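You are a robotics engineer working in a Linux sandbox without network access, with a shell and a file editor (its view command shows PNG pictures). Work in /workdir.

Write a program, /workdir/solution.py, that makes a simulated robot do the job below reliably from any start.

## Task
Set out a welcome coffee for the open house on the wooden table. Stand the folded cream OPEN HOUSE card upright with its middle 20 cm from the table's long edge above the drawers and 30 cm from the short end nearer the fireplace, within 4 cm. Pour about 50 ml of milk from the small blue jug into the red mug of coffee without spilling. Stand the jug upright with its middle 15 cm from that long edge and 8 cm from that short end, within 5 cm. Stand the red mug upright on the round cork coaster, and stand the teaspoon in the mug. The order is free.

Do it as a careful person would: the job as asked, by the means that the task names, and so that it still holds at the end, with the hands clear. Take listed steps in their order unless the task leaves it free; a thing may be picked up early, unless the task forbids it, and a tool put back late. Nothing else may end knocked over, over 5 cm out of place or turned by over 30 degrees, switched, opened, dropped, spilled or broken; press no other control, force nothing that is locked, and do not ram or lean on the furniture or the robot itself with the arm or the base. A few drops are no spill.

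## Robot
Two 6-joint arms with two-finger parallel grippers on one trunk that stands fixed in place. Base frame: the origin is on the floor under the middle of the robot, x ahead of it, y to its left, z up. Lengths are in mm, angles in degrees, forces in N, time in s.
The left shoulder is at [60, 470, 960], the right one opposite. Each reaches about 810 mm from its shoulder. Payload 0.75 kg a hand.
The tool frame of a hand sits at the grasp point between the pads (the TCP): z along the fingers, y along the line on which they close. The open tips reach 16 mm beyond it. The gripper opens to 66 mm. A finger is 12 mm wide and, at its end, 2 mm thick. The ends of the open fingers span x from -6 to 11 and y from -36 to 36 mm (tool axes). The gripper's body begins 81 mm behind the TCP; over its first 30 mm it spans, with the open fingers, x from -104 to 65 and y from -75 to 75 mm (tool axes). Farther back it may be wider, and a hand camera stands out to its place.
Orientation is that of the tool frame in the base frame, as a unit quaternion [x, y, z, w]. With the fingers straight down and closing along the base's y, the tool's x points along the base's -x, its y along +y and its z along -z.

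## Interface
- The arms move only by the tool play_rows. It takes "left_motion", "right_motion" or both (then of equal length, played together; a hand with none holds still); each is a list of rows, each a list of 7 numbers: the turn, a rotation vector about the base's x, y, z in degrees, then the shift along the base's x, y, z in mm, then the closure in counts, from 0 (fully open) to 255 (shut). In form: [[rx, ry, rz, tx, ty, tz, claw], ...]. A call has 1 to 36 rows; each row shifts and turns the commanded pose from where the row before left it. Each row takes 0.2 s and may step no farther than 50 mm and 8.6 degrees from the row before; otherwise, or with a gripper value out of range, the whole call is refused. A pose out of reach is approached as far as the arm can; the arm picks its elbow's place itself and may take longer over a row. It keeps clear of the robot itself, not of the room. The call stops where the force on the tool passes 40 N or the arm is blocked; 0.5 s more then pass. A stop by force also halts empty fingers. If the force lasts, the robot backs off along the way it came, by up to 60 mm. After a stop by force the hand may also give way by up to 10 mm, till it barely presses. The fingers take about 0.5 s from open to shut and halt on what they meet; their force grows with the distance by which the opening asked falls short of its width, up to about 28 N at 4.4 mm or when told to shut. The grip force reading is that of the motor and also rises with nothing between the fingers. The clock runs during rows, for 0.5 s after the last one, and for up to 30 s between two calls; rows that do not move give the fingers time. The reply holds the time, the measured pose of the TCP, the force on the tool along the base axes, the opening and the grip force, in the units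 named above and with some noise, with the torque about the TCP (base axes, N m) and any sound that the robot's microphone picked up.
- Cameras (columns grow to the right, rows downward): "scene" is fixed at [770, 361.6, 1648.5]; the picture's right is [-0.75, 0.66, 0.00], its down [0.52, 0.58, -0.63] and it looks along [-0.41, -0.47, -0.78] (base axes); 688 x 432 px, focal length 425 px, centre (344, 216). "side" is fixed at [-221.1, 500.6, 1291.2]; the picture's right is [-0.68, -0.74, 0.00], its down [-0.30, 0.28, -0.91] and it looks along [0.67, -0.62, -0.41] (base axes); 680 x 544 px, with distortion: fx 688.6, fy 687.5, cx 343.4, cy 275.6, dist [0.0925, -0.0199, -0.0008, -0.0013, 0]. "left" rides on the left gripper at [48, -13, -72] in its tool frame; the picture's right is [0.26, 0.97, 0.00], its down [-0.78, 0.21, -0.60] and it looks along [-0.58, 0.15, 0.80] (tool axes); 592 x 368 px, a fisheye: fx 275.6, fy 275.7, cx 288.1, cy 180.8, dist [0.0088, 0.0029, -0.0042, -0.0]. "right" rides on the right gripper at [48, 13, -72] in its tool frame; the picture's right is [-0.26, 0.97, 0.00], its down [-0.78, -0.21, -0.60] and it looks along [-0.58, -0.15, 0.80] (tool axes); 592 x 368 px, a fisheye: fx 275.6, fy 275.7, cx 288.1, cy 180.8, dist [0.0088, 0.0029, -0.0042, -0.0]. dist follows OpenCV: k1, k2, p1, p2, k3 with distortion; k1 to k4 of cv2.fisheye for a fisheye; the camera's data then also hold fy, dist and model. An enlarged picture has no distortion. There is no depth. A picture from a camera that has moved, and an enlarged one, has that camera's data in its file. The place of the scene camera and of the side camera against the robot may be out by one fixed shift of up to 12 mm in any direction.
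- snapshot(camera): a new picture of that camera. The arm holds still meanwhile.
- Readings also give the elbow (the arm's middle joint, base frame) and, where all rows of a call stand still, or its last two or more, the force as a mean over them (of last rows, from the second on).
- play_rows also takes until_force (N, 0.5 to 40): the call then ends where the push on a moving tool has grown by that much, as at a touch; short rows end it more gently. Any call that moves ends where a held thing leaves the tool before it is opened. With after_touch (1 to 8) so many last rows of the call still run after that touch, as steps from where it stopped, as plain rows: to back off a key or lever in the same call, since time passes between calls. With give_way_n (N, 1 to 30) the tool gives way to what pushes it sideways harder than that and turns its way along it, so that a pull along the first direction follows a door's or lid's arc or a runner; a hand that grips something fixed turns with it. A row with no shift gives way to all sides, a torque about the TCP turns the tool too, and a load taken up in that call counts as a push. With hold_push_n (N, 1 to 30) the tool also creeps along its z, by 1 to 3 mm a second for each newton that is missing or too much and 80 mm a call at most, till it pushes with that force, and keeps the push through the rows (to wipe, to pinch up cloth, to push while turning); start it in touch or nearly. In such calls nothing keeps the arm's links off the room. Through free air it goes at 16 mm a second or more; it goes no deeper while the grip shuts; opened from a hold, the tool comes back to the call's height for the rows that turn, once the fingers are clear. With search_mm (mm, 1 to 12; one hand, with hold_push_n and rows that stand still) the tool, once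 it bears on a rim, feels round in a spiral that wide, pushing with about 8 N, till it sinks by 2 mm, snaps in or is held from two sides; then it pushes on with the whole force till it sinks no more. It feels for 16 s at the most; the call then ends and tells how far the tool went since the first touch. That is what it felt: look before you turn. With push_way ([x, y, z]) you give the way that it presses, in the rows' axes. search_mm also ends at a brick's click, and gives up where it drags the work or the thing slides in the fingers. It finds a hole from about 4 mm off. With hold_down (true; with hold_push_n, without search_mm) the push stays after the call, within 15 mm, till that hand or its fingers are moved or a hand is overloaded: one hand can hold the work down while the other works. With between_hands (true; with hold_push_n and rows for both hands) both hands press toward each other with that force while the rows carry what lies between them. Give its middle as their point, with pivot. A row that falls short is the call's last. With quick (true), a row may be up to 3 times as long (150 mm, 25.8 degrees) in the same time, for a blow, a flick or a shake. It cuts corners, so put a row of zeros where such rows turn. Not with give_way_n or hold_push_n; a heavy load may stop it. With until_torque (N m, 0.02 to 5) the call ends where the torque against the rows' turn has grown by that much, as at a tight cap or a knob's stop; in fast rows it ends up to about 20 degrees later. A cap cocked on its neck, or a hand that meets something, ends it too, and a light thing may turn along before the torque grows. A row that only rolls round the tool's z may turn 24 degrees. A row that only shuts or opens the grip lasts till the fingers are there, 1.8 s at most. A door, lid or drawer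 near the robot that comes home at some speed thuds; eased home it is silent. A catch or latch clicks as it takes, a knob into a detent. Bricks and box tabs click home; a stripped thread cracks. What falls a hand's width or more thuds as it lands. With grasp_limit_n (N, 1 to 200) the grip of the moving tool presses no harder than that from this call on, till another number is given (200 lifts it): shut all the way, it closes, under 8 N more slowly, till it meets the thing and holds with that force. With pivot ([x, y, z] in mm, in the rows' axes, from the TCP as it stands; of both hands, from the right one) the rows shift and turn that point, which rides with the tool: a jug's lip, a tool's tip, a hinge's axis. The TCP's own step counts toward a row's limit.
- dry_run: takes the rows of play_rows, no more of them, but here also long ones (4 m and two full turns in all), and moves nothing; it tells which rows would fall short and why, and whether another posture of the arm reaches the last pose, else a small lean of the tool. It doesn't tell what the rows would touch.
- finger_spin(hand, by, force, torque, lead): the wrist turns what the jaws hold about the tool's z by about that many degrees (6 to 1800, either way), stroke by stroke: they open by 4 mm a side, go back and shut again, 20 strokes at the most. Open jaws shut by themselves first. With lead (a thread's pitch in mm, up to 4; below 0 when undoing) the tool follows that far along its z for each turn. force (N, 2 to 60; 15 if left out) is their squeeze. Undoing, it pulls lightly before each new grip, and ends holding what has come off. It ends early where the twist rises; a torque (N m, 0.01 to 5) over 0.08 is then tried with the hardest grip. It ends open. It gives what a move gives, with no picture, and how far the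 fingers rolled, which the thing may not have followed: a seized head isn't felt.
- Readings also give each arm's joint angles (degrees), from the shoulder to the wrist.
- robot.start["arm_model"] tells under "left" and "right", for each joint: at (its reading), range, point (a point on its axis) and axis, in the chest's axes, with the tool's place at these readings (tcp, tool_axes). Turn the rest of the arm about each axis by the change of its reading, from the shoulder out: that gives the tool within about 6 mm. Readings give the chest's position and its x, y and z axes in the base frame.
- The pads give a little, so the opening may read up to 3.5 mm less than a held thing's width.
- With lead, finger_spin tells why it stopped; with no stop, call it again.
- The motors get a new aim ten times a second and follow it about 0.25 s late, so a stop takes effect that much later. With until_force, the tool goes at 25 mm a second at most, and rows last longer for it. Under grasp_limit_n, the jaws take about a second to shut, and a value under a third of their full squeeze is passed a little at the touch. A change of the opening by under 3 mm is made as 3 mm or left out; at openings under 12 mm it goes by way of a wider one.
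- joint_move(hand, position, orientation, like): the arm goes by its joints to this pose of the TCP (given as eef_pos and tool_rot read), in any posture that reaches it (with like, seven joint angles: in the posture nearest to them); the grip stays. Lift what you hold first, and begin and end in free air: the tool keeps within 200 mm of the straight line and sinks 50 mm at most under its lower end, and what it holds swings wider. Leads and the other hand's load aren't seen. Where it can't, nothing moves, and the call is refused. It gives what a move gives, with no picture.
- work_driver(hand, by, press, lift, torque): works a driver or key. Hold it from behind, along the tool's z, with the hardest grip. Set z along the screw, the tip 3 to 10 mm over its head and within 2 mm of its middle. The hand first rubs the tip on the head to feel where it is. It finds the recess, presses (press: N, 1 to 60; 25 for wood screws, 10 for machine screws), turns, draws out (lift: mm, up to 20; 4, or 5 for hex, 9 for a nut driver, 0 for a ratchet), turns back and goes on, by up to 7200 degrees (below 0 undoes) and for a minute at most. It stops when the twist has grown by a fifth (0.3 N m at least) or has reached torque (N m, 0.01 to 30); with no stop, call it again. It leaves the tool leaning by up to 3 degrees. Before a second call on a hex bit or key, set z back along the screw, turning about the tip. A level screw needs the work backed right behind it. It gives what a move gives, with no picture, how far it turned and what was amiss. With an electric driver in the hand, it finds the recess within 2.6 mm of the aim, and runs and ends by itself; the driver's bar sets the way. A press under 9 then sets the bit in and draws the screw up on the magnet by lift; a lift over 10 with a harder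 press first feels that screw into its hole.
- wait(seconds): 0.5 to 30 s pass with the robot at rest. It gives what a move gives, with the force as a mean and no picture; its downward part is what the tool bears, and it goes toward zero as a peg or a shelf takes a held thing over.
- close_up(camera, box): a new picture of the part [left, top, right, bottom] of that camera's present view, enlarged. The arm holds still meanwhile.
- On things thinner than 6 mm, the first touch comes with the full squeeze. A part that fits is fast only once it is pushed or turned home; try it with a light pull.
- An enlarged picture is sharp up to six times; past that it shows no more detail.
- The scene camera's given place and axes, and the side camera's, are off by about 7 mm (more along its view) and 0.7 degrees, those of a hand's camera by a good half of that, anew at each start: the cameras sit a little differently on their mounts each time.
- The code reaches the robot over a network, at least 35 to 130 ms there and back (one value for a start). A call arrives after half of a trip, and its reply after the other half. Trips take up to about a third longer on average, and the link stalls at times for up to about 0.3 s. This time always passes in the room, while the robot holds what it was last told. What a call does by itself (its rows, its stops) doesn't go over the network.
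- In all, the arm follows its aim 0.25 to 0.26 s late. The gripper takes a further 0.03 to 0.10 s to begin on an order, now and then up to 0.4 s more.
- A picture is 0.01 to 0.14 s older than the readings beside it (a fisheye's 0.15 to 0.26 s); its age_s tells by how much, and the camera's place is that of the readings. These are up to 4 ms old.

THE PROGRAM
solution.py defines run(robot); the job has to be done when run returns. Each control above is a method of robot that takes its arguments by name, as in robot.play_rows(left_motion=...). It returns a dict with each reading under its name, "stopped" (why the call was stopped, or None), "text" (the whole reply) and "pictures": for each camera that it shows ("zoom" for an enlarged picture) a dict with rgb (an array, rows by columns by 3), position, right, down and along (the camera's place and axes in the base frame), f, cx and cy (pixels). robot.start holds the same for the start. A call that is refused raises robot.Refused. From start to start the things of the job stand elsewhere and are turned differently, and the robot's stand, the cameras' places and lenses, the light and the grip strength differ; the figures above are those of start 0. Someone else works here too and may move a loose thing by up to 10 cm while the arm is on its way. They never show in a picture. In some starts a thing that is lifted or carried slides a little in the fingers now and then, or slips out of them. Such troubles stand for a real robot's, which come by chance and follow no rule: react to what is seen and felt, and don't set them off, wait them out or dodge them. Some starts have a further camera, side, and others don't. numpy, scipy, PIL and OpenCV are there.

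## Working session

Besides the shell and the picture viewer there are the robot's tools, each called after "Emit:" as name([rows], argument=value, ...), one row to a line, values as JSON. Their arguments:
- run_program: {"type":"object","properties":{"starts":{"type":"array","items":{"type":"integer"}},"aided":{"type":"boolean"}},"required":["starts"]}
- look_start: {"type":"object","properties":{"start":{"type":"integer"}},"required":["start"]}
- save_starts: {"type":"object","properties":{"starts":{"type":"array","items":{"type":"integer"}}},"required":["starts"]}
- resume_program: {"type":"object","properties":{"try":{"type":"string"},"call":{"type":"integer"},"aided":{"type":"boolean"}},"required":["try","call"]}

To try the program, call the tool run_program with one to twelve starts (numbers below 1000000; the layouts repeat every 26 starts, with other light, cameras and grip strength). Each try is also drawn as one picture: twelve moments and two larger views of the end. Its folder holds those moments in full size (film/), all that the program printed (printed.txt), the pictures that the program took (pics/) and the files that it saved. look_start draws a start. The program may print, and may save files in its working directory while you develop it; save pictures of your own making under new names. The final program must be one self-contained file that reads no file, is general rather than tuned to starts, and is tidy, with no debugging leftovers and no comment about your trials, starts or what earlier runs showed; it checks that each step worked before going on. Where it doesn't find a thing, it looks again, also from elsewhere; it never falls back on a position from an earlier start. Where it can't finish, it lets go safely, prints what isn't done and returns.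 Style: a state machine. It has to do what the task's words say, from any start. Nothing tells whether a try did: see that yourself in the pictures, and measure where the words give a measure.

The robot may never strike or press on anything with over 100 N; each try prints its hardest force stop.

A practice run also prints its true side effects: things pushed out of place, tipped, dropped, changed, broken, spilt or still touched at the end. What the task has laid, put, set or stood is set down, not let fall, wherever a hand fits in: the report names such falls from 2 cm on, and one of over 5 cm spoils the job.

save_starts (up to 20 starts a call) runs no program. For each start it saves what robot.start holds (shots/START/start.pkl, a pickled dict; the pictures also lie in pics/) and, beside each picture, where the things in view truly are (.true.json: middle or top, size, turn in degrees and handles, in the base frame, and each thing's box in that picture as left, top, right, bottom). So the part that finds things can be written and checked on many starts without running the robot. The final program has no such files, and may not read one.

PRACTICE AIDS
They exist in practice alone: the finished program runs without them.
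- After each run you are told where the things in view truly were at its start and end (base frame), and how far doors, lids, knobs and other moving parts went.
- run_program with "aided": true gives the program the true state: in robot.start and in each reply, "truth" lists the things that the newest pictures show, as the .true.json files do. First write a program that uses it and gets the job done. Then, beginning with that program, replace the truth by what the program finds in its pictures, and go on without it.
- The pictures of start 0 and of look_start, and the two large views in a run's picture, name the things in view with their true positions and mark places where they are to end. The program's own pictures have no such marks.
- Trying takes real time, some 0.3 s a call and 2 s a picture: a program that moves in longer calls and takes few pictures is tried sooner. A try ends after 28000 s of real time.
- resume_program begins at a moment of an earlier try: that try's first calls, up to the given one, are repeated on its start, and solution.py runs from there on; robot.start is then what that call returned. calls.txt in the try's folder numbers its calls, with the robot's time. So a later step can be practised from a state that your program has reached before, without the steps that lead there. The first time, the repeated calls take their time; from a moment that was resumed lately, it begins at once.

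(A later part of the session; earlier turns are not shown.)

```bash
cd /workdir && cat src/40_arm.py src/45_motion.py src/50_room.py
```

```text
# ----------------------------------------------------------------------------
# The arm: kinematics and body.
# ----------------------------------------------------------------------------

FULL_OPENING = 66.0
FLANGE = np.array([[0, 0, 1], [0, 1, 0], [-1, 0, 0.0]])


def box_points(x, y, z, spacing=16.0):
    ticks = [np.linspace(a, b, int((b - a) / spacing) + 2) for a, b in (x, y, z)]
    grid = np.stack(np.meshgrid(*ticks, indexing="ij"), -1)
    on_face = np.ones(grid.shape[:3], bool)
    on_face[1:-1, 1:-1, 1:-1] = False
    return grid[on_face]


# A finger, from its tip back: z, least and greatest x, least and greatest distance from its pad.
FINGER = np.array([(16, -1.7, 8.1, -0.3, 1.4), (-14, -11.9, 14.5, 2.4, 13), (-45, -22, 22, 3, 24), (-81, -16, 18, 3, 25)])
PALM = [box_points((-28, 32), (-75, 75), (-111, -81)), box_points((36, 65), (-25, 25), (-92, -66)),
        box_points((-104, -30), (-25, 25), (-140, -85)), box_points((-35, 30), (-30, 30), (-235, -111), 25)]
PALM_POINTS = np.vstack(PALM)


def finger_corners(side, opening, sections=FINGER):
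    return np.array([[[x0, y0, z], [x1, y0, z], [x1, y1, z], [x0, y1, z]]
                     for z, x0, x1, y0, y1 in sections]) * [1, side, 1] + [0, side * opening / 2, 0]


@functools.cache
def finger_points(opening):
    rails = [finger_corners(side, opening)[:, k] for side in (1, -1) for k in range(4)]
    return np.vstack([polyline(rail, 7.0) for rail in rails])


class FingerTips:
    """The ends of the two fingers, as the hand's own camera sees them."""

    def __init__(self, opening):
        self.parts = [Wedge(finger_corners(side, opening, FINGER[:2]).reshape(-1, 3)) for side in (1, -1)]

    def bulk(self, p):
        return np.full(p.shape[:-1], 99.0)


class Wedge:
    """A convex body between four front and four back corners; its back has no outline."""

    kind = "dark"

    def __init__(self, corners):
        self.corners = corners

    def outline(self, eye):
        view = self.corners - eye
        flat = view @ tool_axes(view.mean(0), np.array([1.0, 0, 0]))
        hull = cv2.convexHull((flat[:, :2] / flat[:, 2:]).astype(np.float32), returnPoints=False).ravel()
        points, normals = [], []
        for a, b in zip(hull, np.roll(hull, -1)):
            if min(a, b) < 4:
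                line = polyline(self.corners[[a, b]], 1.0)
                line = (line[1:] + line[:-1]) / 2
                n = unit(np.cross(view[a], view[b]))
                points.append(line)
                normals.append(np.tile(-np.sign(n @ view.mean(0)) * n, (len(line), 1)))
        return np.vstack(points), np.vstack(normals)


class Kinematics:
    """A six-joint arm with a spherical wrist, measured from the robot's own model of itself."""

    JOINTS = [0, 1, 3, 4, 5, 6]

    def __init__(self, model, chest):
        at, axis, point = (np.array(model[k])[self.JOINTS] for k in ("at", "axis", "point"))
        self.low, self.high = np.array(model["range"])[self.JOINTS].T
        self.shoulder = np.round(chest) + point[1]
        self.upper, self.fore = length(point[2] - point[1]), length(point[4] - point[2])
        self.hand = length(model["tcp"] - point[4])
        self.crook = math.degrees(math.acos((point[2] - point[1])[2] / self.upper)) - at[1]
        if (point[2] - point[1])[:2] @ (point[4] - point[1])[:2] < 0:
            self.crook = -self.crook - 2 * at[1]
        mirror = np.sign(axis[0, 2])
        self.signs = np.array([mirror, 1, 1, mirror, 1, mirror])

    def chain(self, q):
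        """The tool's pose, and a point on and the axis of each joint."""
        a = q * self.signs
        waist = rot_z(a[0])
        elbow = self.shoulder + waist @ rot_y(a[1] + self.crook)[:, 2] * self.upper
        fore = waist @ rot_y(a[1] + a[2] - 90)
        wrist = elbow + fore[:, 0] * self.fore
        bent = fore @ rot_x(a[3]) @ rot_y(a[4])
        tool = pose(bent @ rot_x(a[5]) @ FLANGE, wrist + bent[:, 0] * self.hand)
        points = np.array([self.shoulder, self.shoulder, elbow, wrist, wrist, wrist])
        axes = np.array([UP, waist[:, 1], waist[:, 1], fore[:, 0], bent[:, 1], bent[:, 0]]) * self.signs[:, None]
        return tool, points, axes

    def tool(self, q):
        return self.chain(q)[0]

    def jacobian(self, q, point):
        """The twist about a point of the hand for one degree of each joint."""
        _, points, axes = self.chain(q)
        return np.vstack([axes.T, np.radians(np.cross(axes, point - points)).T])

    def solve(self, T):
        """The joint angles for tool poses, with the elbow up and the wrist bent down; NaN where there are none."""
        R = T[..., :3, :3] @ FLANGE.T
        x, y, z = np.moveaxis(T[..., :3, 3] - self.hand * R[..., 0] - self.shoulder, -1, 0)
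        cosine = (x * x + y * y + z * z - self.upper ** 2 - self.fore ** 2) / (2 * self.upper * self.fore)
        bend = np.arccos(np.where(np.abs(cosine) < 0.999, cosine, np.nan))
        raised = np.arctan2(np.hypot(x, y), z) - np.arctan2(self.fore * np.sin(bend), self.upper + self.fore * cosine)
        waist = np.arctan2(y, x)
        cw, sw, cp, sp = (f(a)[..., None] for a in (waist, raised + bend - np.pi / 2) for f in (np.cos, np.sin))
        outward, across = cw * R[..., 0, :] + sw * R[..., 1, :], cw * R[..., 1, :] - sw * R[..., 0, :]
        along, above = cp * outward - sp * R[..., 2, :], sp * outward + cp * R[..., 2, :]
        wrist = [np.arctan2(across[..., 0], -above[..., 0]), np.arccos(np.clip(along[..., 0], -1, 1)),
                 np.arctan2(along[..., 1], along[..., 2])]
        return (np.degrees(np.stack([waist, raised, bend, *wrist], -1)) + [0, -self.crook, self.crook, 0, 0, 0]) * self.signs

    def leeway(self, q):
        """How many degrees the joints are from their limits, a stretched elbow and a straight wrist."""
        low = np.maximum(self.low, [-np.inf, -np.inf, self.crook + 10, -np.inf, 8, -np.inf])
        return np.nan_to_num(np.minimum(q - low, self.high - q).min(-1), nan=-99)

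    def skeleton(self, q):
        """Points spread over the hand and along the arm's links."""
        tool, points, _ = self.chain(q)
        return np.vstack([apply(tool, np.vstack([PALM_POINTS[::5], finger_points(40)[::8]])), polyline(points[1:4], 30)])

    def bodies(self, T, q, opening):
        """The arm as convex clouds of points: the fingers first."""
        points = self.chain(q)[1]
        parts = [finger_corners(side, opening).reshape(-1, 3) for side in (1, -1)] + PALM
        cube = box_points(*[(-30, 30)] * 3, 99)
        links = [np.vstack([points[a] + cube, points[b] + cube]) for a, b in ((2, 3), (1, 2))]
        return [apply(T, part) for part in parts] + links


# ----------------------------------------------------------------------------
# Motion.
# ----------------------------------------------------------------------------

class Trouble(Exception):
    """A step did not work out."""


# How far the command runs ahead of each joint while it turns in its positive and its negative direction.
LEAD = np.array([[0.2, 0.9, -0.3, 0.3, 0.4, 0.3], [-0.2, -1.7, -1.2, -0.4, -0.2, -0.3]])


class Arm:
    """One arm, moved along paths of true joint angles in spite of its soft joints."""

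    def __init__(self, link, name):
        start = link.robot.start
        self.link, self.name, self.other = link, name, None
        self.kinematics = Kinematics(start["arm_model"][name], start["chest position"])
        self.joints = Joints(self.kinematics)
        self.take_in(start)
        self.hand = Placed(np.eye(4), self.joints)
        self.camera = Placed(inv(self.hand.T) @ camera_pose(start["pictures"][name]), self.hand)
        self.command, self.lead = self.joints.read.copy(), LEAD.copy()
        self.claw, self.load = 255 * (1 - self.opening / FULL_OPENING), None

    def take_in(self, reply):
        self.joints.read = np.array(reply[self.name + "_joint angles"], float)[Kinematics.JOINTS]
        self.opening = reply[self.name + "_width"]

    @property
    def q(self):
        return self.joints.read + self.joints.value

    def tool(self, q):
        return self.kinematics.tool(q) @ self.hand.local

    def solve(self, T):
        return self.kinematics.solve(T @ inv(self.hand.local))

    def leeway(self, T):
        return self.kinematics.leeway(self.solve(T))

    def straight(self, poses, leeway, spacing=12.0):
        """The joint path along straight lines through tool poses; None if the arm cannot follow it."""
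        steps = [poses[0]]
        for A, B in zip(poses, poses[1:]):
            twist = twist_between(A, B)
            count = math.ceil(max(length(twist[3:]), 3 * length(twist[:3]), 1) / spacing)
            steps += [twisted(A, twist * k / count) for k in range(1, count + 1)]
        path = self.solve(np.array(steps))
        if self.kinematics.leeway(path[1:]).min() > leeway and np.abs(np.diff(path, axis=0)).max() < 2.5 * spacing:
            return path
        return None

    def play(self, commands, still=0, **options):
        """Send joint commands, one a row."""
        rows, before = [], self.kinematics.tool(self.command)
        for command in commands:
            now = self.kinematics.tool(command)
            twist = twist_between(before, now)
            count = math.ceil(max(length(twist[:3]) / 8.4, length(twist[3:]) / 48, 1e-3))
            rows += [[*map(float, twist / count), round(self.claw)]] * count
            before, self.command = now, command
        rows += [[0.0] * 6 + [round(self.claw)]] * still
        for k in range(0, len(rows), 36):
            reply = self.link.call("play_rows", **{self.name + "_motion": rows[k:k + 36]}, **options)
            if reply["stopped"]:
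                self.command = self.joints.read.copy()
                raise Trouble(f"the {self.name} arm was stopped: {reply['stopped']}")
            if "out of reach" in reply["text"]:
                self.command = self.joints.read + self.lead.mean(0)
                raise Trouble(f"the {self.name} arm fell short of its aim")

    def follow(self, path, speed, learn=True):
        """Go along a joint path at this speed (mm/s), with a gentle start and end."""
        path = np.vstack([self.q, path]) - self.joints.value
        tools = [self.kinematics.tool(q) for q in path]
        steps = [twist_between(A, B) for A, B in zip(tools, tools[1:])]
        run = np.r_[0, np.cumsum([max(length(s[3:]), 4.5 * length(s[:3]), 1e-3) for s in steps])]
        count = math.ceil(run[-1] / (0.2 * speed)) + 2
        pace = np.minimum(np.minimum(np.arange(count), np.arange(count)[::-1]) + 1, 3)
        marks = np.cumsum(pace) / pace.sum() * run[-1]
        here, ahead, commands = path[0], self.command - path[0], []
        for q in np.stack([np.interp(marks, run, c) for c in path.T], -1):
            ahead = np.clip(ahead + 12 * (q - here), self.lead[1], self.lead[0])
            commands.append(q + ahead)
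            here = q
        self.play(commands, still=1)
        if learn and speed <= 80:
            self.learn(ahead == self.lead)

    def learn(self, pulling):
        """Take the present lead of the joints that were last pulled one way as their lead for that way."""
        self.lead = np.where(pulling, self.command - self.joints.read, self.lead)
        least = 0.4 * (LEAD[0] - LEAD[1])
        self.lead[0] = np.where(pulling[1], np.maximum(self.lead[0], self.lead[1] + least), self.lead[0])
        self.lead[1] = np.minimum(self.lead[1], self.lead[0] - least)
        self.lead = np.clip(self.lead, LEAD - 3, LEAD + 3)

    def settle(self, q, within):
        """Correct the joints one by one until the tool is this near (mm) to where they put it."""
        self.link.call("wait", seconds=0.5)
        for _ in range(6):
            off = q - self.q
            effect = self.kinematics.jacobian(q, self.hand.at) * [[2], [2], [2], [1], [1], [1]]
            wrong = np.linalg.norm(effect, axis=0) * np.abs(off) > 0.45 * within
            if length(effect @ off) < within or not wrong.any():
                break
            pulling = np.array([wrong & (off > 0), wrong & (off < 0)])
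            aim = np.where(wrong, q - self.joints.value + (pulling * self.lead).sum(0), self.command)
            self.play([(self.command + aim) / 2, aim], still=1)
            self.learn(pulling)

    def relax(self):
        """Stand still with the command drawn back from the joints' lead, so that the arm does not creep."""
        limit = (LEAD[0] - LEAD[1]) / 4
        self.play([self.command + np.clip(self.joints.read + self.lead.mean(0) - self.command, -limit, limit)], still=1)

    def go(self, poses, speed, within=None, learn=True):
        """Move the tool along straight lines through poses."""
        path = self.straight([self.hand.T, *poses], leeway=-6)
        if path is None:
            raise Trouble(f"the {self.name} arm cannot reach along its way")
        self.follow(path[1:], speed, learn)
        if within:
            self.settle(path[-1], within)

    def set_fingers(self, opening, force=200):
        self.claw = 255 * (1 - opening / FULL_OPENING)
        self.play([], still=3, grasp_limit_n=force)


class Link:
    """The connection to the robot; every reply brings the readings of both arms up to date."""

    def __init__(self, robot):
        self.robot = robot
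        self.arms = [Arm(self, name) for name in ("left", "right")]
        self.arms[0].other, self.arms[1].other = self.arms[::-1]

    def call(self, control, **arguments):
        try:
            reply = getattr(self.robot, control)(**arguments)
        except self.robot.Refused as refusal:
            raise Trouble(f"{control} was refused: {refusal}") from refusal
        for arm in self.arms:
            if arm.name + "_width" in reply:
                arm.take_in(reply)
        return reply


# ----------------------------------------------------------------------------
# The room: where things are, kept up to date from all cameras.
# ----------------------------------------------------------------------------

# Standard deviations of corrections: three turns, then three shifts.
ON_TABLE = [0.05, 0.05, 10, 6, 6, 0.1]
IN_HAND = [3, 3, 3, 3, 3, 3]
HAND_SLACK = np.array([0.3, 0.3, 0.3, 1.2, 1.2, 1.2])


def verdict(shares):
    """Whether a thing's outline met its edges in the pictures; None if it was hardly in view."""
    met, seen = shares.sum(0).T
    return bool((met > 0.5 * seen - 0.12).all()) if seen.max() > 0.25 else None


class Room:
    """The things, the table's corner and the true places of cameras and hands."""

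    def __init__(self, link):
        self.link, self.arms, self.belief = link, link.arms, Belief()
        self.table, self.slab = Placed(np.eye(4)), Thing(Slab(), np.eye(4))
        self.things, self.missing, self.sighted = {}, set(SHAPES), set()
        self.corner = self.free_area = None
        self.cameras = {arm.name: arm.camera for arm in self.arms}
        self.lenses = link.robot.start["pictures"]
        self.fixed = [name for name in ("scene", "side") if name in self.lenses]
        for name in self.fixed:
            self.cameras[name] = Placed(camera_pose(self.lenses[name]))
            self.belief.admit(self.cameras[name], [0.6, 0.6, 0.6, 8, 8, 9])
        for arm in self.arms:
            self.belief.admit(arm.joints, [0.8, 1, 1, 2.5, 2.5, 2.5])
            self.belief.admit(arm.camera, [0.3, 0.3, 0.3, 3.5, 3.5, 3.5])

    @property
    def middle(self):
        """A point amid the things, or in front of the robot while none is known."""
        return np.median([t.at for t in self.things.values()] or [[450, 0, TABLE_Z]], axis=0)

    def riding_on(self, carrier):
        return [t for t in self.things.values() if t.rides_on(carrier)]

    def spot(self, inward, along):
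        """The point of the table that is so far from its long edge and from its short end."""
        return apply(self.corner, [inward, -along, 0])

    def measures(self, points):
        return apply(inv(self.corner), points)[..., :2] * [1, -1]

    def beyond_free_area(self, points):
        """How far points lie toward the table's clutter, or too near its edge."""
        measures = self.measures(points)
        return np.maximum(measures - self.free_area - 30, 3 * (30 - measures)).max(-1).clip(0)

    def layout(self):
        return {name: (t.parent, t.local) for name, t in self.things.items()}

    def changed_since(self, layout, by):
        """Whether a part of any thing has moved by so much against what carries it."""
        for name, thing in self.things.items():
            parent, before = layout.get(name, (None, None))
            if parent is not thing.parent:
                return True
            moves = apply(thing.local, thing.shape.cloud) - apply(before, thing.shape.cloud)
            if thing.shape is not DIPPED_SPOON and np.linalg.norm(moves, axis=1).max() > by:
                return True
        return False

    def stand(self, name, T):
        """Believe a thing to stand upright under a pose: on the coaster if it is the mug and over it."""
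        coaster = self.things.get("coaster")
        raised = name == "mug" and coaster and length((T[:2, 3] - coaster.at[:2])) < 0.8 * Disc.radius
        thing = self.things.setdefault(name, Thing(SHAPES[name], T))
        thing.shape = SHAPES[name]
        thing.place(standing(T[:2, 3], yaw_of(T), TABLE_Z + (Disc.height if raised else 0)), self.table)

    @contextlib.contextmanager
    def supposing(self, name, T):
        """Take a standing thing to be elsewhere for a while."""
        thing = self.things[name]
        real = thing.local
        thing.place(T, self.table)
        yield
        thing.put(real, self.table)

    def dip(self, turn, slope):
        """Believe the spoon to lean in the mug."""
        spoon = self.things["spoon"]
        self.belief.dismiss(spoon)
        spoon.shape = DIPPED_SPOON
        spoon.put(spoon_in_mug(turn, slope), self.things["mug"])

    def forget(self, name):
        self.missing.discard(name)
        if name in self.things:
            self.belief.dismiss(self.things.pop(name))

    def picture(self, name, focus=None):
        """A picture of a camera, enlarged on the points of focus; None if they are out of its view."""
        if focus is None:
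            return self.masked(name, self.link.call("snapshot", camera=name)["pictures"][name])
        lens = Picture(self.lenses[name], self.cameras[name])
        size = np.array(lens.free.shape[::-1])
        pixels = lens.project(focus)
        middle, half = (pixels.max(0) + pixels.min(0)) / 2, np.maximum(np.ptp(pixels, axis=0) / 2 + 6, size / 14)
        box = np.clip([middle - half, middle + half], 0, size).astype(int)
        if (box[1] - box[0]).min() < 24:
            return None
        return self.masked(name, self.link.call("close_up", camera=name, box=box.ravel().tolist())["pictures"]["zoom"])

    def masked(self, name, data):
        picture = Picture(data, self.cameras[name])
        for arm in self.arms:
            bodies = arm.kinematics.bodies(arm.hand.T, arm.q, arm.opening)
            picture.hide(bodies[:2] if arm.name == name else bodies)
        return picture

    def close_ups(self, things, margin):
        corners = box_points(*[(-margin, margin)] * 2, (0, 1), 999)
        focus = np.vstack([t.cloud[::3, None] + corners for t in things]).reshape(-1, 3)
        return [p for p in (self.picture(name, focus) for name in self.fixed) if p]

    def calibrate_mount(self, arm, pictures):
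        """Find where the hand's camera sits from where it sees the finger tips; False if it does not see them."""
        tips = Thing(FingerTips(arm.opening), np.eye(4), arm.hand)
        for picture in pictures:
            picture.free[3:-3, 3:-3] = 1
            picture.refresh()
        across = square_grid(11, 1.0) @ arm.camera.T[:3, :3].T
        tried = np.hstack([0 * across, across])
        best = tried[sum(agreement(p, tips, tried, slack=1.0) for p in pictures).argmax()]
        arm.camera.value = arm.camera.value - np.r_[0, 0, 0, best[3:] @ arm.camera.T[:3, :3]]
        cov, shares = adjust(self.belief, pictures, [tips], (2.5, 2, 1.5, 1, 1))
        if shares[0][..., 0].max(0).min() < 0.5:
            self.belief.assume(self.belief.mean)
            return False
        self.belief.cov, self.belief.mean = cov, self.belief.values
        return True

    def search_table(self, pictures):
        """Give each missing thing its likeliest place anywhere on the table in front of the robot."""
        for name in sorted(self.missing):
            _, T = search(pictures, SHAPES[name], np.array([450, 0, TABLE_Z]), 500, tries=6)
            if T is not None:
                self.stand(name, T)

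    def fix_corner(self, pictures, goals):
        """Find the table's corner, and take the strip that the things and their goals span as free of clutter."""
        places = np.array([t.at for t in self.things.values()])
        score, corner = find_corner(pictures, places, self.blockers())
        if score < 0.5:
            return False
        self.corner = corner
        self.belief.dismiss(self.table)
        self.free_area = np.maximum(np.max(goals, axis=0), [0, self.measures(places)[:, 1].max()])
        return True

    def blockers(self):
        return [t for t in self.things.values() if t.shape.height > 30] + [self.slab]

    def fit(self, pictures):
        """Fit everything to the pictures; returns the covariance and a verdict by thing."""
        things = {name: t for name, t in self.things.items() if t.shape is not DIPPED_SPOON}
        for thing in things.values():
            thing.put(thing.local, thing.parent)
            self.belief.admit(thing, ON_TABLE if thing.parent is self.table else IN_HAND)
        cov, shares = adjust(self.belief, pictures, list(things.values()), blockers=self.blockers())
        return cov, dict(zip(things, map(verdict, shares)))

    def observe(self, arms, doubt=0.0):
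        """Bring the belief up to date with pictures of these arms' cameras and the fixed ones."""
        for arm in arms:
            arm.relax()
            arm.hand.put(np.eye(4), arm.joints)
            self.belief.admit(arm.hand, HAND_SLACK * (1 if arm.load is None else 2))
        if self.corner is None:
            self.belief.admit(self.table, [1e-3, 1e-3, 3, 40, 40, 1e-3])
        near = [self.picture(arm.name) for arm in arms]
        if not self.things:
            return near
        pictures = near + self.close_ups(self.things.values(), 25)
        self.align_cameras(pictures, doubt)
        before = self.layout()
        cov, verdicts = self.fit(pictures)
        doubted = [name for name in verdicts if verdicts[name] is False]
        if any([self.seek(name, pictures) for name in doubted]):
            pictures = near + self.close_ups(self.things.values(), 25)
            cov, verdicts = self.fit(pictures)
        self.belief.cov, self.belief.mean = cov, self.belief.values
        self.sighted = {name for name in verdicts if verdicts[name]}
        self.missing -= self.sighted
        for name in set(doubted) - self.sighted:
            parent, local = before[name]
            self.things[name].put(local, parent)
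            if parent is self.table:
                self.missing.add(name)
        self.seek_spoon_in_mug(pictures)
        return pictures

    def align_cameras(self, pictures, doubt):
        """Bring the cameras that are known too roughly for a fit near to their places."""
        things = [t for t in self.things.values() if t.parent is self.table]
        at_things = np.hstack([np.radians(np.cross(np.eye(3), self.middle).T), np.eye(3)])
        for picture in pictures:
            L = self.belief.lever(picture.camera)
            cov = L @ self.belief.cov @ L.T
            if np.trace(at_things @ cov @ at_things.T) > 7 ** 2:
                align(self.belief, picture, things, cov + np.diag([0] * 3 + [doubt ** 2] * 3))

    def seek(self, name, pictures):
        """Search for a thing that isn't seen where it was believed to be; True if there is a likelier place."""
        thing = self.things[name]
        if thing.parent is self.table:
            pictures = pictures + self.close_ups([thing], 130)
            found = [search(pictures, thing.shape, thing.at, 200), sweep(pictures, thing.shape, thing.T, 12)]
        else:
            found = [swing(pictures, thing)]
        score, T = max(found, key=first)
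        if score < sum(agreement(p, thing, np.zeros((1, 6)))[0] for p in pictures) + 0.03:
            return False
        if thing.parent is self.table:
            self.stand(name, T)
        else:
            thing.place(T, thing.parent)
        return True

    def seek_spoon_in_mug(self, pictures):
        """Find which way the spoon leans if it is in the mug, or might be."""
        mug, spoon = self.things.get("mug"), self.things.get("spoon")
        if not (mug and spoon) or not (spoon.parent is mug or "spoon" in self.missing):
            return

        def score(leaning):
            trial = Thing(DIPPED_SPOON, spoon_in_mug(*leaning), mug)
            away = abs(wrap(leaning[0] - bearing(spoon.local[:3, 0]))) * (spoon.parent is mug)
            return sum(agreement(p, trial, np.zeros((1, 6)), slack=1.5)[0] for p in pictures) - away / 600

        turn, _ = max(itertools.product(range(0, 360, 4), (31, 22)), key=score)
        best = max(itertools.product(range(turn - 4, turn + 5, 2), range(16, 37, 3)), key=score)
        if score(best) > 0.3 * len(pictures):
            self.dip(*best)
            self.sighted.add("spoon")
            self.missing.discard("spoon")

    def level(self, arm, low, high):
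        """The level of the drink in the mug between two bounds, as an arm's camera and the fixed ones see it."""
        mug = self.things["mug"]
        focus = mug.at + box_points((-50, 50), (-50, 50), (60, 110), 999)
        pictures = [self.picture(name, focus) for name in (arm.name, *self.fixed)]
        scores = sum(waterline(p, mug, [self.things["jug"]]) for p in pictures if p) * (LEVELS > low) * (LEVELS < high)
        if scores.max() < 0.2:
            raise Trouble("the level in the mug is not to be seen")
        weights = np.maximum(scores - 0.6 * scores.max(), 0) * (np.abs(LEVELS - LEVELS[scores.argmax()]) < 2)
        return weights @ LEVELS / weights.sum()
```

```bash
cd /workdir && cat src/60_plan.py src/65_grips.py
```

```text
# ----------------------------------------------------------------------------
# Planning: clearances, ways through the air and places to look from.
# ----------------------------------------------------------------------------

HOVER, LIFT = 60.0, 20.0
# Distances from other things that must be kept, and that are ample: as a rule, and for fine work.
MARGINS, FINE_MARGINS = (6, 22), (3, 11)


def shortfall(value, least, enough):
    """A cost that is zero for a value that is enough, and forbids one under the least."""
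    return np.where(value < least, np.inf, (np.maximum(enough - value, 0) / (enough - least)) ** 2)


def cheapest(options, refine, limit):
    """The best (cost, result) that `refine` makes of (lower bound, option) pairs, of which it tries only a few."""
    best = np.inf, None
    for k, (bound, option) in enumerate(sorted(options, key=first)):
        if bound >= best[0] - 0.03 or k >= (limit if best[1] else 5 * limit):
            break
        best = min(best, refine(option), key=first)
    return best


def clearance(points, obstacles):
    """The least distance of the points from the things."""
    least = 99.0
    for thing in obstacles:
        local = apply(inv(thing.T), points)
        near = local[((local - thing.shape.middle) ** 2).sum(-1) < (thing.shape.extent + 70) ** 2]
        if len(near):
            least = min(least, thing.shape.gap(near).min())
    return least


def hand_clearance(room, poses, opening, ignore=()):
    """The least distance of the hand in these poses from the things, the trunk and the table."""
    palm = np.vstack([apply(T, PALM_POINTS) for T in poses])
    points = np.vstack([palm] + [apply(T, finger_points(round(opening))) for T in poses])
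    obstacles = [t for t in room.things.values() if t not in ignore] + [room.slab]
    return min(clearance(points, obstacles), palm[:, 2].min() - TABLE_Z - 10)


def swept(arm, path):
    """Points of the space that an arm takes up along a joint path."""
    return np.vstack([arm.kinematics.skeleton(q) for q in path])


def arm_clearance(arm, q, points):
    """About how far an arm in a posture is from the other one, which is given by points."""
    return cdist(arm.kinematics.skeleton(q), points).min() - 80


def path_clearance(room, arm, path, opening, load, hold, touching=()):
    """The least distance from anything else along a joint path. `load` are the things that ride along, and
    `hold` is the pose in the room against which the hand holds them."""
    hands = [arm.tool(q) for q in path]
    gap = min(hand_clearance(room, hands, opening, load), arm_clearance(arm.other, arm.other.q, swept(arm, path[::2])))
    if load:
        cloud = apply(inv(hold), np.vstack([t.cloud for t in load]))
        others = [t for t in room.things.values() if t not in load and t not in touching] + [room.slab]
        gap = min(gap, clearance(np.vstack([apply(T, cloud) for T in hands]), others))
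    return gap


def joint_line(a, b, spacing=3.0):
    return np.linspace(a, b, int(np.abs(b - a).max() / spacing) + 2)


def travel(room, arm, goal):
    """Take a hand that holds nothing that could spill through the air to a posture."""
    start, load = arm.q, room.riding_on(arm.hand)
    if np.isnan(goal).any():
        raise Trouble(f"the {arm.name} arm cannot reach its aim")
    lowest = np.vstack([finger_points(round(arm.opening))] + [apply(inv(arm.hand.T), t.cloud) for t in load])

    def room_on(path):
        height = min(apply(arm.tool(q), lowest)[:, 2].min() for q in path) - TABLE_Z
        return min(height, path_clearance(room, arm, path, arm.opening, load, arm.hand.T))

    ways, at_start = [], room_on([start]) - 2
    enough = min(35, at_start, room_on([goal]) - 2)
    for up, down in sorted(itertools.product((0, 8, 18, 30), repeat=2), key=sum):
        corners = [start, start - [0, up, 0, 0, 0, 0], goal - [0, down, 0, 0, 0, 0], goal]
        path = np.vstack([joint_line(a, b) for a, b in zip(corners, corners[1:])])
        ways.append((room_on(path), path))
        if ways[-1][0] >= enough:
            break
    gap, path = max(ways, key=first)
    if gap < min(3, at_start):
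        raise Trouble(f"the {arm.name} arm finds no free way")
    arm.follow(path, 200)


def rest_posture(room, arm):
    """A posture beside the table in which the arm hides least from the fixed cameras."""
    places = [t.at for t in room.things.values()] + [room.middle]
    spots = np.vstack([at + square_grid(60, 30) + 40 * UP for at in places])

    def hidden(q):
        cost = 0.002 * abs(q[0] + 10)
        for name, weight in zip(room.fixed, (1.0, 0.5)):
            lens = Picture(room.lenses[name], room.cameras[name])
            lens.hide(arm.kinematics.bodies(arm.tool(q), q, FULL_OPENING))
            cost += weight * (1 - lens.read(lens.free, lens.project(spots)).mean())
        return cost

    return min((np.array([waist, shoulder, elbow, 0, 180 - shoulder - elbow, 0.0])
                for waist in (-34, -10, 12) for shoulder, elbow in ((-10, 92), (-32, 112))), key=hidden)


def viewpoints(arm, target, leeway):
    """Postures well over the table from which the hand's camera looks at a point, and the camera's places."""
    turns = np.array([pose(tool_axes(rot(tilt * heading(toward)) @ -UP, heading(roll))) for tilt, toward, roll
                      in itertools.product((5, 20, 35, 50), range(0, 360, 30), range(0, 360, 30))])
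    hands = np.concatenate([shifted(turns @ pose(None, -distance * unit([-0.4, 0, 0.9]) - arm.camera.local[:3, 3]), target)
                            for distance in (290, 340, 400, 470, 550, 650)])
    lowest = (hands[:, 2, :3] @ np.vstack([PALM_POINTS, [0, 0, 16]]).T).min(1) + hands[:, 2, 3]
    postures = arm.solve(hands)
    good = (arm.kinematics.leeway(postures) > leeway) & (lowest > TABLE_Z + 180) & (np.abs(postures[:, 3]) < 60)
    return postures[good], (hands[good] @ arm.camera.local)[:, :3, 3]


def unlike_views(arm, target, count):
    """A few near viewpoints that differ as much as can be."""
    postures, eyes = viewpoints(arm, target, 20)
    if not len(postures):
        return []
    distances = np.linalg.norm(eyes - target, axis=1)
    postures = postures[distances < np.sort(distances)[:80].max() + 1]
    chosen = [arm.q]
    while len(chosen) <= count:
        gaps = np.linalg.norm((postures[:, None] - chosen) * [2, 2, 2, 1.5, 1.5, 0.6], axis=-1)
        chosen.append(postures[gaps[:, 0].argmin() if len(chosen) == 1 else gaps[:, 1:].min(1).argmax()])
    return sorted(chosen[1:], key=lambda q: q[5])


def lookout(room, arm, busy, screens, shunned):
    """The posture from which an arm best sees the level in the mug past the points of `screens`, clear of the
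    points `busy` that the other arm sweeps, and from another side than the bearings in `shunned`."""
    mug = room.things["mug"]
    postures, eyes = viewpoints(arm, mug.at + 80 * UP, 10)
    options = []
    for q, eye in zip(postures, eyes - mug.at):
        wall = np.array([MUG_BORE * heading(bearing(eye) + a) + 62 * UP for a in range(130, 231, 20)])
        sight = unit(eye - wall)
        mouth = wall + sight * (MUG.height - wall[:, 2:]) / sight[:, 2:]
        apart = screens - mug.at - wall[:, None]
        ahead = np.maximum((apart * sight[:, None]).sum(-1, keepdims=True), 0)
        free = np.linalg.norm(apart - ahead * sight[:, None], axis=-1).min(1) > 11
        seen = (free & (np.linalg.norm(mouth[:, :2], axis=1) < MUG_BORE - 3)).mean()
        coarse = length(eye) / 400 / max(length(unit(eye)[:2]), 0.1)
        tried = sum(abs(wrap(bearing(eye) - side)) < 20 for side in shunned)
        options.append((0.3 * coarse + 2 * (1 - seen) + tried + abs(q[3]) / 300, q))

    def refine(option):
        cost, q = option
        return cost + shortfall(arm_clearance(arm, q, busy), 20, 45), [q]

    _, found = cheapest([(cost, (cost, q)) for cost, q in options], refine, len(options))
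    return found[0] if found else arm.q


def reach_cost(arm, hands):
    return shortfall(arm.leeway(hands), 3, 20)


def access_cost(arm, hands):
    """What it costs in nearness to the arm's limits to take or leave a thing with the hand in these poses."""
    return np.max([reach_cost(arm, T) for T in (hands, backed(hands, HOVER), shifted(hands, LIFT * UP))], axis=0)


def approach_cost(room, hand, grip, ignore):
    """What it costs in nearness to things for the open hand to come to a pose, or to leave it."""
    gap = hand_clearance(room, [backed(hand, d) for d in (0, 20, 40, HOVER)], grip.opening, ignore)
    return shortfall(gap, *grip.margins)


def sweep_cost(room, arm, thing, grip, poses, touching, margins=MARGINS):
    """What it costs in nearness to things and to the arm's limits to move a held thing through poses."""
    path = arm.straight([T @ grip.held for T in poses], leeway=1, spacing=20)
    if path is None:
        return np.inf
    gap = path_clearance(room, arm, path, grip.opening, room.riding_on(thing), thing.T @ grip.held, touching)
    return shortfall(gap, *margins) + shortfall(arm.kinematics.leeway(path).min(), 1, 18)


def carry_way(room, arm, thing, grip, start, end):
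    """The cheapest way for an upright thing, as low over the table as it can be: (cost, poses)."""
    aside = np.cross(unit((end - start)[:3, 3] * [1, 1, 0]), UP)
    # A wide turn may have to go the long way round, for the wrist's sake.
    spins = (0, 180) if abs(wrap(yaw_of(end) - yaw_of(start))) > 60 else (0,)
    options = []
    for height in (LIFT, 35, 75, 120):
        a, b = (shifted(T, UP * max(0, TABLE_Z + height - apply(T, thing.shape.cloud)[:, 2].min())) for T in (start, end))
        for detour, spin in itertools.product((0, 45, -45, 90, -90, 140, -140), spins):
            middle = shifted(blend(a, b, 0.5) @ pose(rot_z(spin)), aside * detour)
            beyond = room.beyond_free_area(middle[:3, 3]) * (detour != 0)
            if beyond < 1.5 * height:
                cost = (height - LIFT) / 30 + abs(detour) / 250 + beyond / 100 + spin / 900
                options.append((cost, (cost, [a, middle, b] + [end] * int(b[2, 3] > end[2, 3] + 2))))

    def refine(option):
        cost, poses = option
        return cost + sweep_cost(room, arm, thing, grip, poses, [room.things.get("coaster")]), poses

    return cheapest(options, refine, len(options))


class Aim:
    """What is to be done with a held thing: a choice of moves, each a row of its poses with a cost. It is let go
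    after the move unless another aim follows. Without `level` it may take any way to the move's beginning."""

    def __init__(self, moves, costs, touching=(), margins=MARGINS, level=True, then=None):
        self.moves, self.costs = np.asarray(moves), np.asarray(costs, float)
        self.touching, self.margins, self.level, self.then = touching, margins, level, then

    def bounds(self, arm, held):
        """A lower bound on the cost of each move, for each of many poses of the hand on the thing."""
        hands = self.moves @ held[:, None, None]
        reach = reach_cost(arm, hands).max(-1)
        if self.then:
            return self.costs + reach + self.then.bounds(arm, held).min(1, keepdims=True)
        return self.costs + np.maximum(reach, reach_cost(arm, backed(hands[:, :, -1], HOVER)))

    def plan(self, room, arm, thing, grip, start, limit=8):
        """Choose a move and the way to it: (cost, (index of the move, way))."""
        costs = self.bounds(arm, grip.held[None])[0]
        if self.level:
            costs = costs + np.abs(wrap(yaw_of(self.moves[:, 0]) - yaw_of(start))) / 400

        def refine(k):
            move = self.moves[k]
            cost, way = costs[k] + sweep_cost(room, arm, thing, grip, move, self.touching, self.margins), None
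            if cost < np.inf and self.then:
                cost += self.then.plan(room, arm, thing, grip, move[0], 2)[0] - self.then.bounds(arm, grip.held[None]).min()
            elif cost < np.inf:
                cost += approach_cost(room, move[-1] @ grip.held, grip, room.riding_on(thing))
            if cost < np.inf and self.level:
                extra, way = carry_way(room, arm, thing, grip, start, move[0])
                cost += extra
            return cost, (k, way)

        return cheapest(zip(costs, itertools.count()), refine, limit)


def plan_pick(room, thing, grips, aim, limit=8):
    """Choose an arm and a grip that also suit the aim: (cost, (arm, grip, index of the move, way))."""
    options = []
    for arm in room.arms:
        costs = access_cost(arm, thing.T @ np.array([grip.T for grip in grips]))
        for grip, cost in zip(grips, costs):
            if cost < np.inf:
                cost += grip.cost + approach_cost(room, thing.T @ grip.T, grip, [thing])
            if cost < np.inf:
                options.append((cost + aim.bounds(arm, grip.held[None]).min(), (cost, arm, grip)))

    def refine(option):
        cost, arm, grip = option
        extra, choice = aim.plan(room, arm, thing, grip, thing.T @ grip.T @ inv(grip.held), 3)
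        return cost + extra, choice and (arm, grip, *choice)

    return cheapest(options, refine, limit)


def prospects(room, poses, grips, aim):
    """A lower bound on the cost of picking a thing up in each of the poses and going on to the aim."""
    hands, held = np.array([grip.T for grip in grips]), np.array([grip.held for grip in grips])
    own = np.array([grip.cost for grip in grips])
    return np.min([access_cost(arm, poses[:, None] @ hands) + own + aim.bounds(arm, held).min(1) for arm in room.arms],
                  axis=(0, 2))


# ----------------------------------------------------------------------------
# Where the things are held, and the moves that are made with them.
# ----------------------------------------------------------------------------

# The hand's pose in the thing's frame as it closes and once it holds, the opening before the grasp,
# the range of openings that hold, the limit of the squeeze, a cost, and the margins to other things.
Grip = collections.namedtuple("Grip", "T held opening widths force cost margins", defaults=[MARGINS])


def pinch(point, slant, side, at=(3.2, 0, 16)):
    """The hand closing along y and leaning toward x, with the spot `at` of its fingers on a point."""
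    R = tool_axes(rot_y(slant) @ -UP, np.array([side, 0.0, 0]))
    return pose(R, point - R @ at)


def rim_grips(radius, height, turns, slants):
    """One finger inside a vessel and one outside, at these bearings from its handle."""
    grips = []
    for turn, slant, side in itertools.product(turns, slants, (1, -1)):
        T = pose(rot_z(turn + 90)) @ pinch([-0.18 * slant, -radius, height], slant, side)
        grips.append(Grip(T, T, 26, (2, 9), 200, abs(slant) / 80))
    return grips


def mug_grips(level):
    return rim_grips(37, max(74, level + 7), range(50, 311, 20), (0, 15, -15, 30, -30))


def jug_grips():
    return rim_grips(28.3, 74, (40, -40), (0, 10, -10, 20, -20))


def card_grips():
    """Gently, over the ridge. A hand that comes a little from the side tips the card into line with itself."""
    def hand(slant, roll, side):
        return pose(rot_x(roll), [0, 0, 37]) @ pinch([0, 0, -3], slant, side)

    return [Grip(hand(slant, roll, side), hand(slant, roll / 5, side), 40, (3, 30), 7, (slant / 70) ** 2 + abs(roll) / 20)
            for slant in (0, 15, -15, 28, -28, 40, -40, 50, -50) for roll in (0, 10, -10, 20, -20) for side in (1, -1)]


def spoon_grips():
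    """Near the end of the handle, with the tips down on the table."""
    hands = [(pinch([98, 0, 0], slant, side, (8.1 if side > 0 else -1.7, 0, 16)), slant)
             for slant in (34, 28, 20, 10, 0) for side in (1, -1)]
    return [Grip(T, T, 23, (4, 13), 200, abs(slant - 20) / 60, FINE_MARGINS) for T, slant in hands]


def setting(room, name, poses, costs, support=None):
    """The aim of standing a thing in one of the poses, which cost more the nearer they are to other things."""
    thing = room.things[name]
    others = [t for t in room.things.values() if t is not support and not t.rides_on(thing)]
    clouds = np.vstack([t.cloud for t in others] + [np.zeros((1, 3))])
    gaps = [min(clearance(trial.cloud, others), clearance(clouds, [trial])) for trial in (Thing(SHAPES[name], T) for T in poses)]
    moves = [[shifted(T, LIFT * UP), T] for T in poses]
    return Aim(moves, costs + shortfall(np.array(gaps), *MARGINS), touching=list(room.things.values()), level=name != "spoon")


def dipping(room):
    """The aim of lowering the spoon through the middle of the mug's mouth, best leaning toward the mug's handle."""
    mug, moves, costs = room.things["mug"], [], []
    for turn, slope in itertools.product(range(0, 360, 10), (26, 16)):
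        centred = mug.T @ spoon_in_mug(turn, slope, 0)
        moves.append([shifted(centred, 112 * UP), shifted(centred, 55 * UP), mug.T @ spoon_in_mug(turn, slope, 24)])
        costs.append(abs(wrap(turn)) / 200 + (26 - slope) / 20)
    return Aim(moves, costs, touching=[mug], margins=FINE_MARGINS, level=False)


SIDES, TILTS = np.arange(0, 360, 10), (0, 15, 30, 45, 60, 75, 88)


def tilted_jug(mug_at, side, tilt):
    """The jug's pose when it is tilted over a mug, coming from the bearing `side`."""
    R = rot_z(side) @ rot_y(-tilt)
    out = np.interp(tilt, (0, 15, 30, 60), (54, 35, 19, 17))
    above = np.interp(tilt, (0, 15, 30, 45, 60), (24, 32, 38, 20, 15))
    return pose(R, mug_at + out * heading(side) + (MUG.height + above) * UP - R @ JUG_LIP)


def beside_cost(turns):
    """What it costs to bring the jug to a side of the mug that is so many degrees from its handle or the spoon."""
    return 4 * shortfall(np.abs(wrap(turns)), -1, 110)


def pouring(mug_at, costs, then):
    """The aim of tilting the jug over the mug from one of the sides."""
    return Aim([[tilted_jug(mug_at, side, tilt) for tilt in TILTS] for side in SIDES], costs, margins=FINE_MARGINS, then=then)
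```

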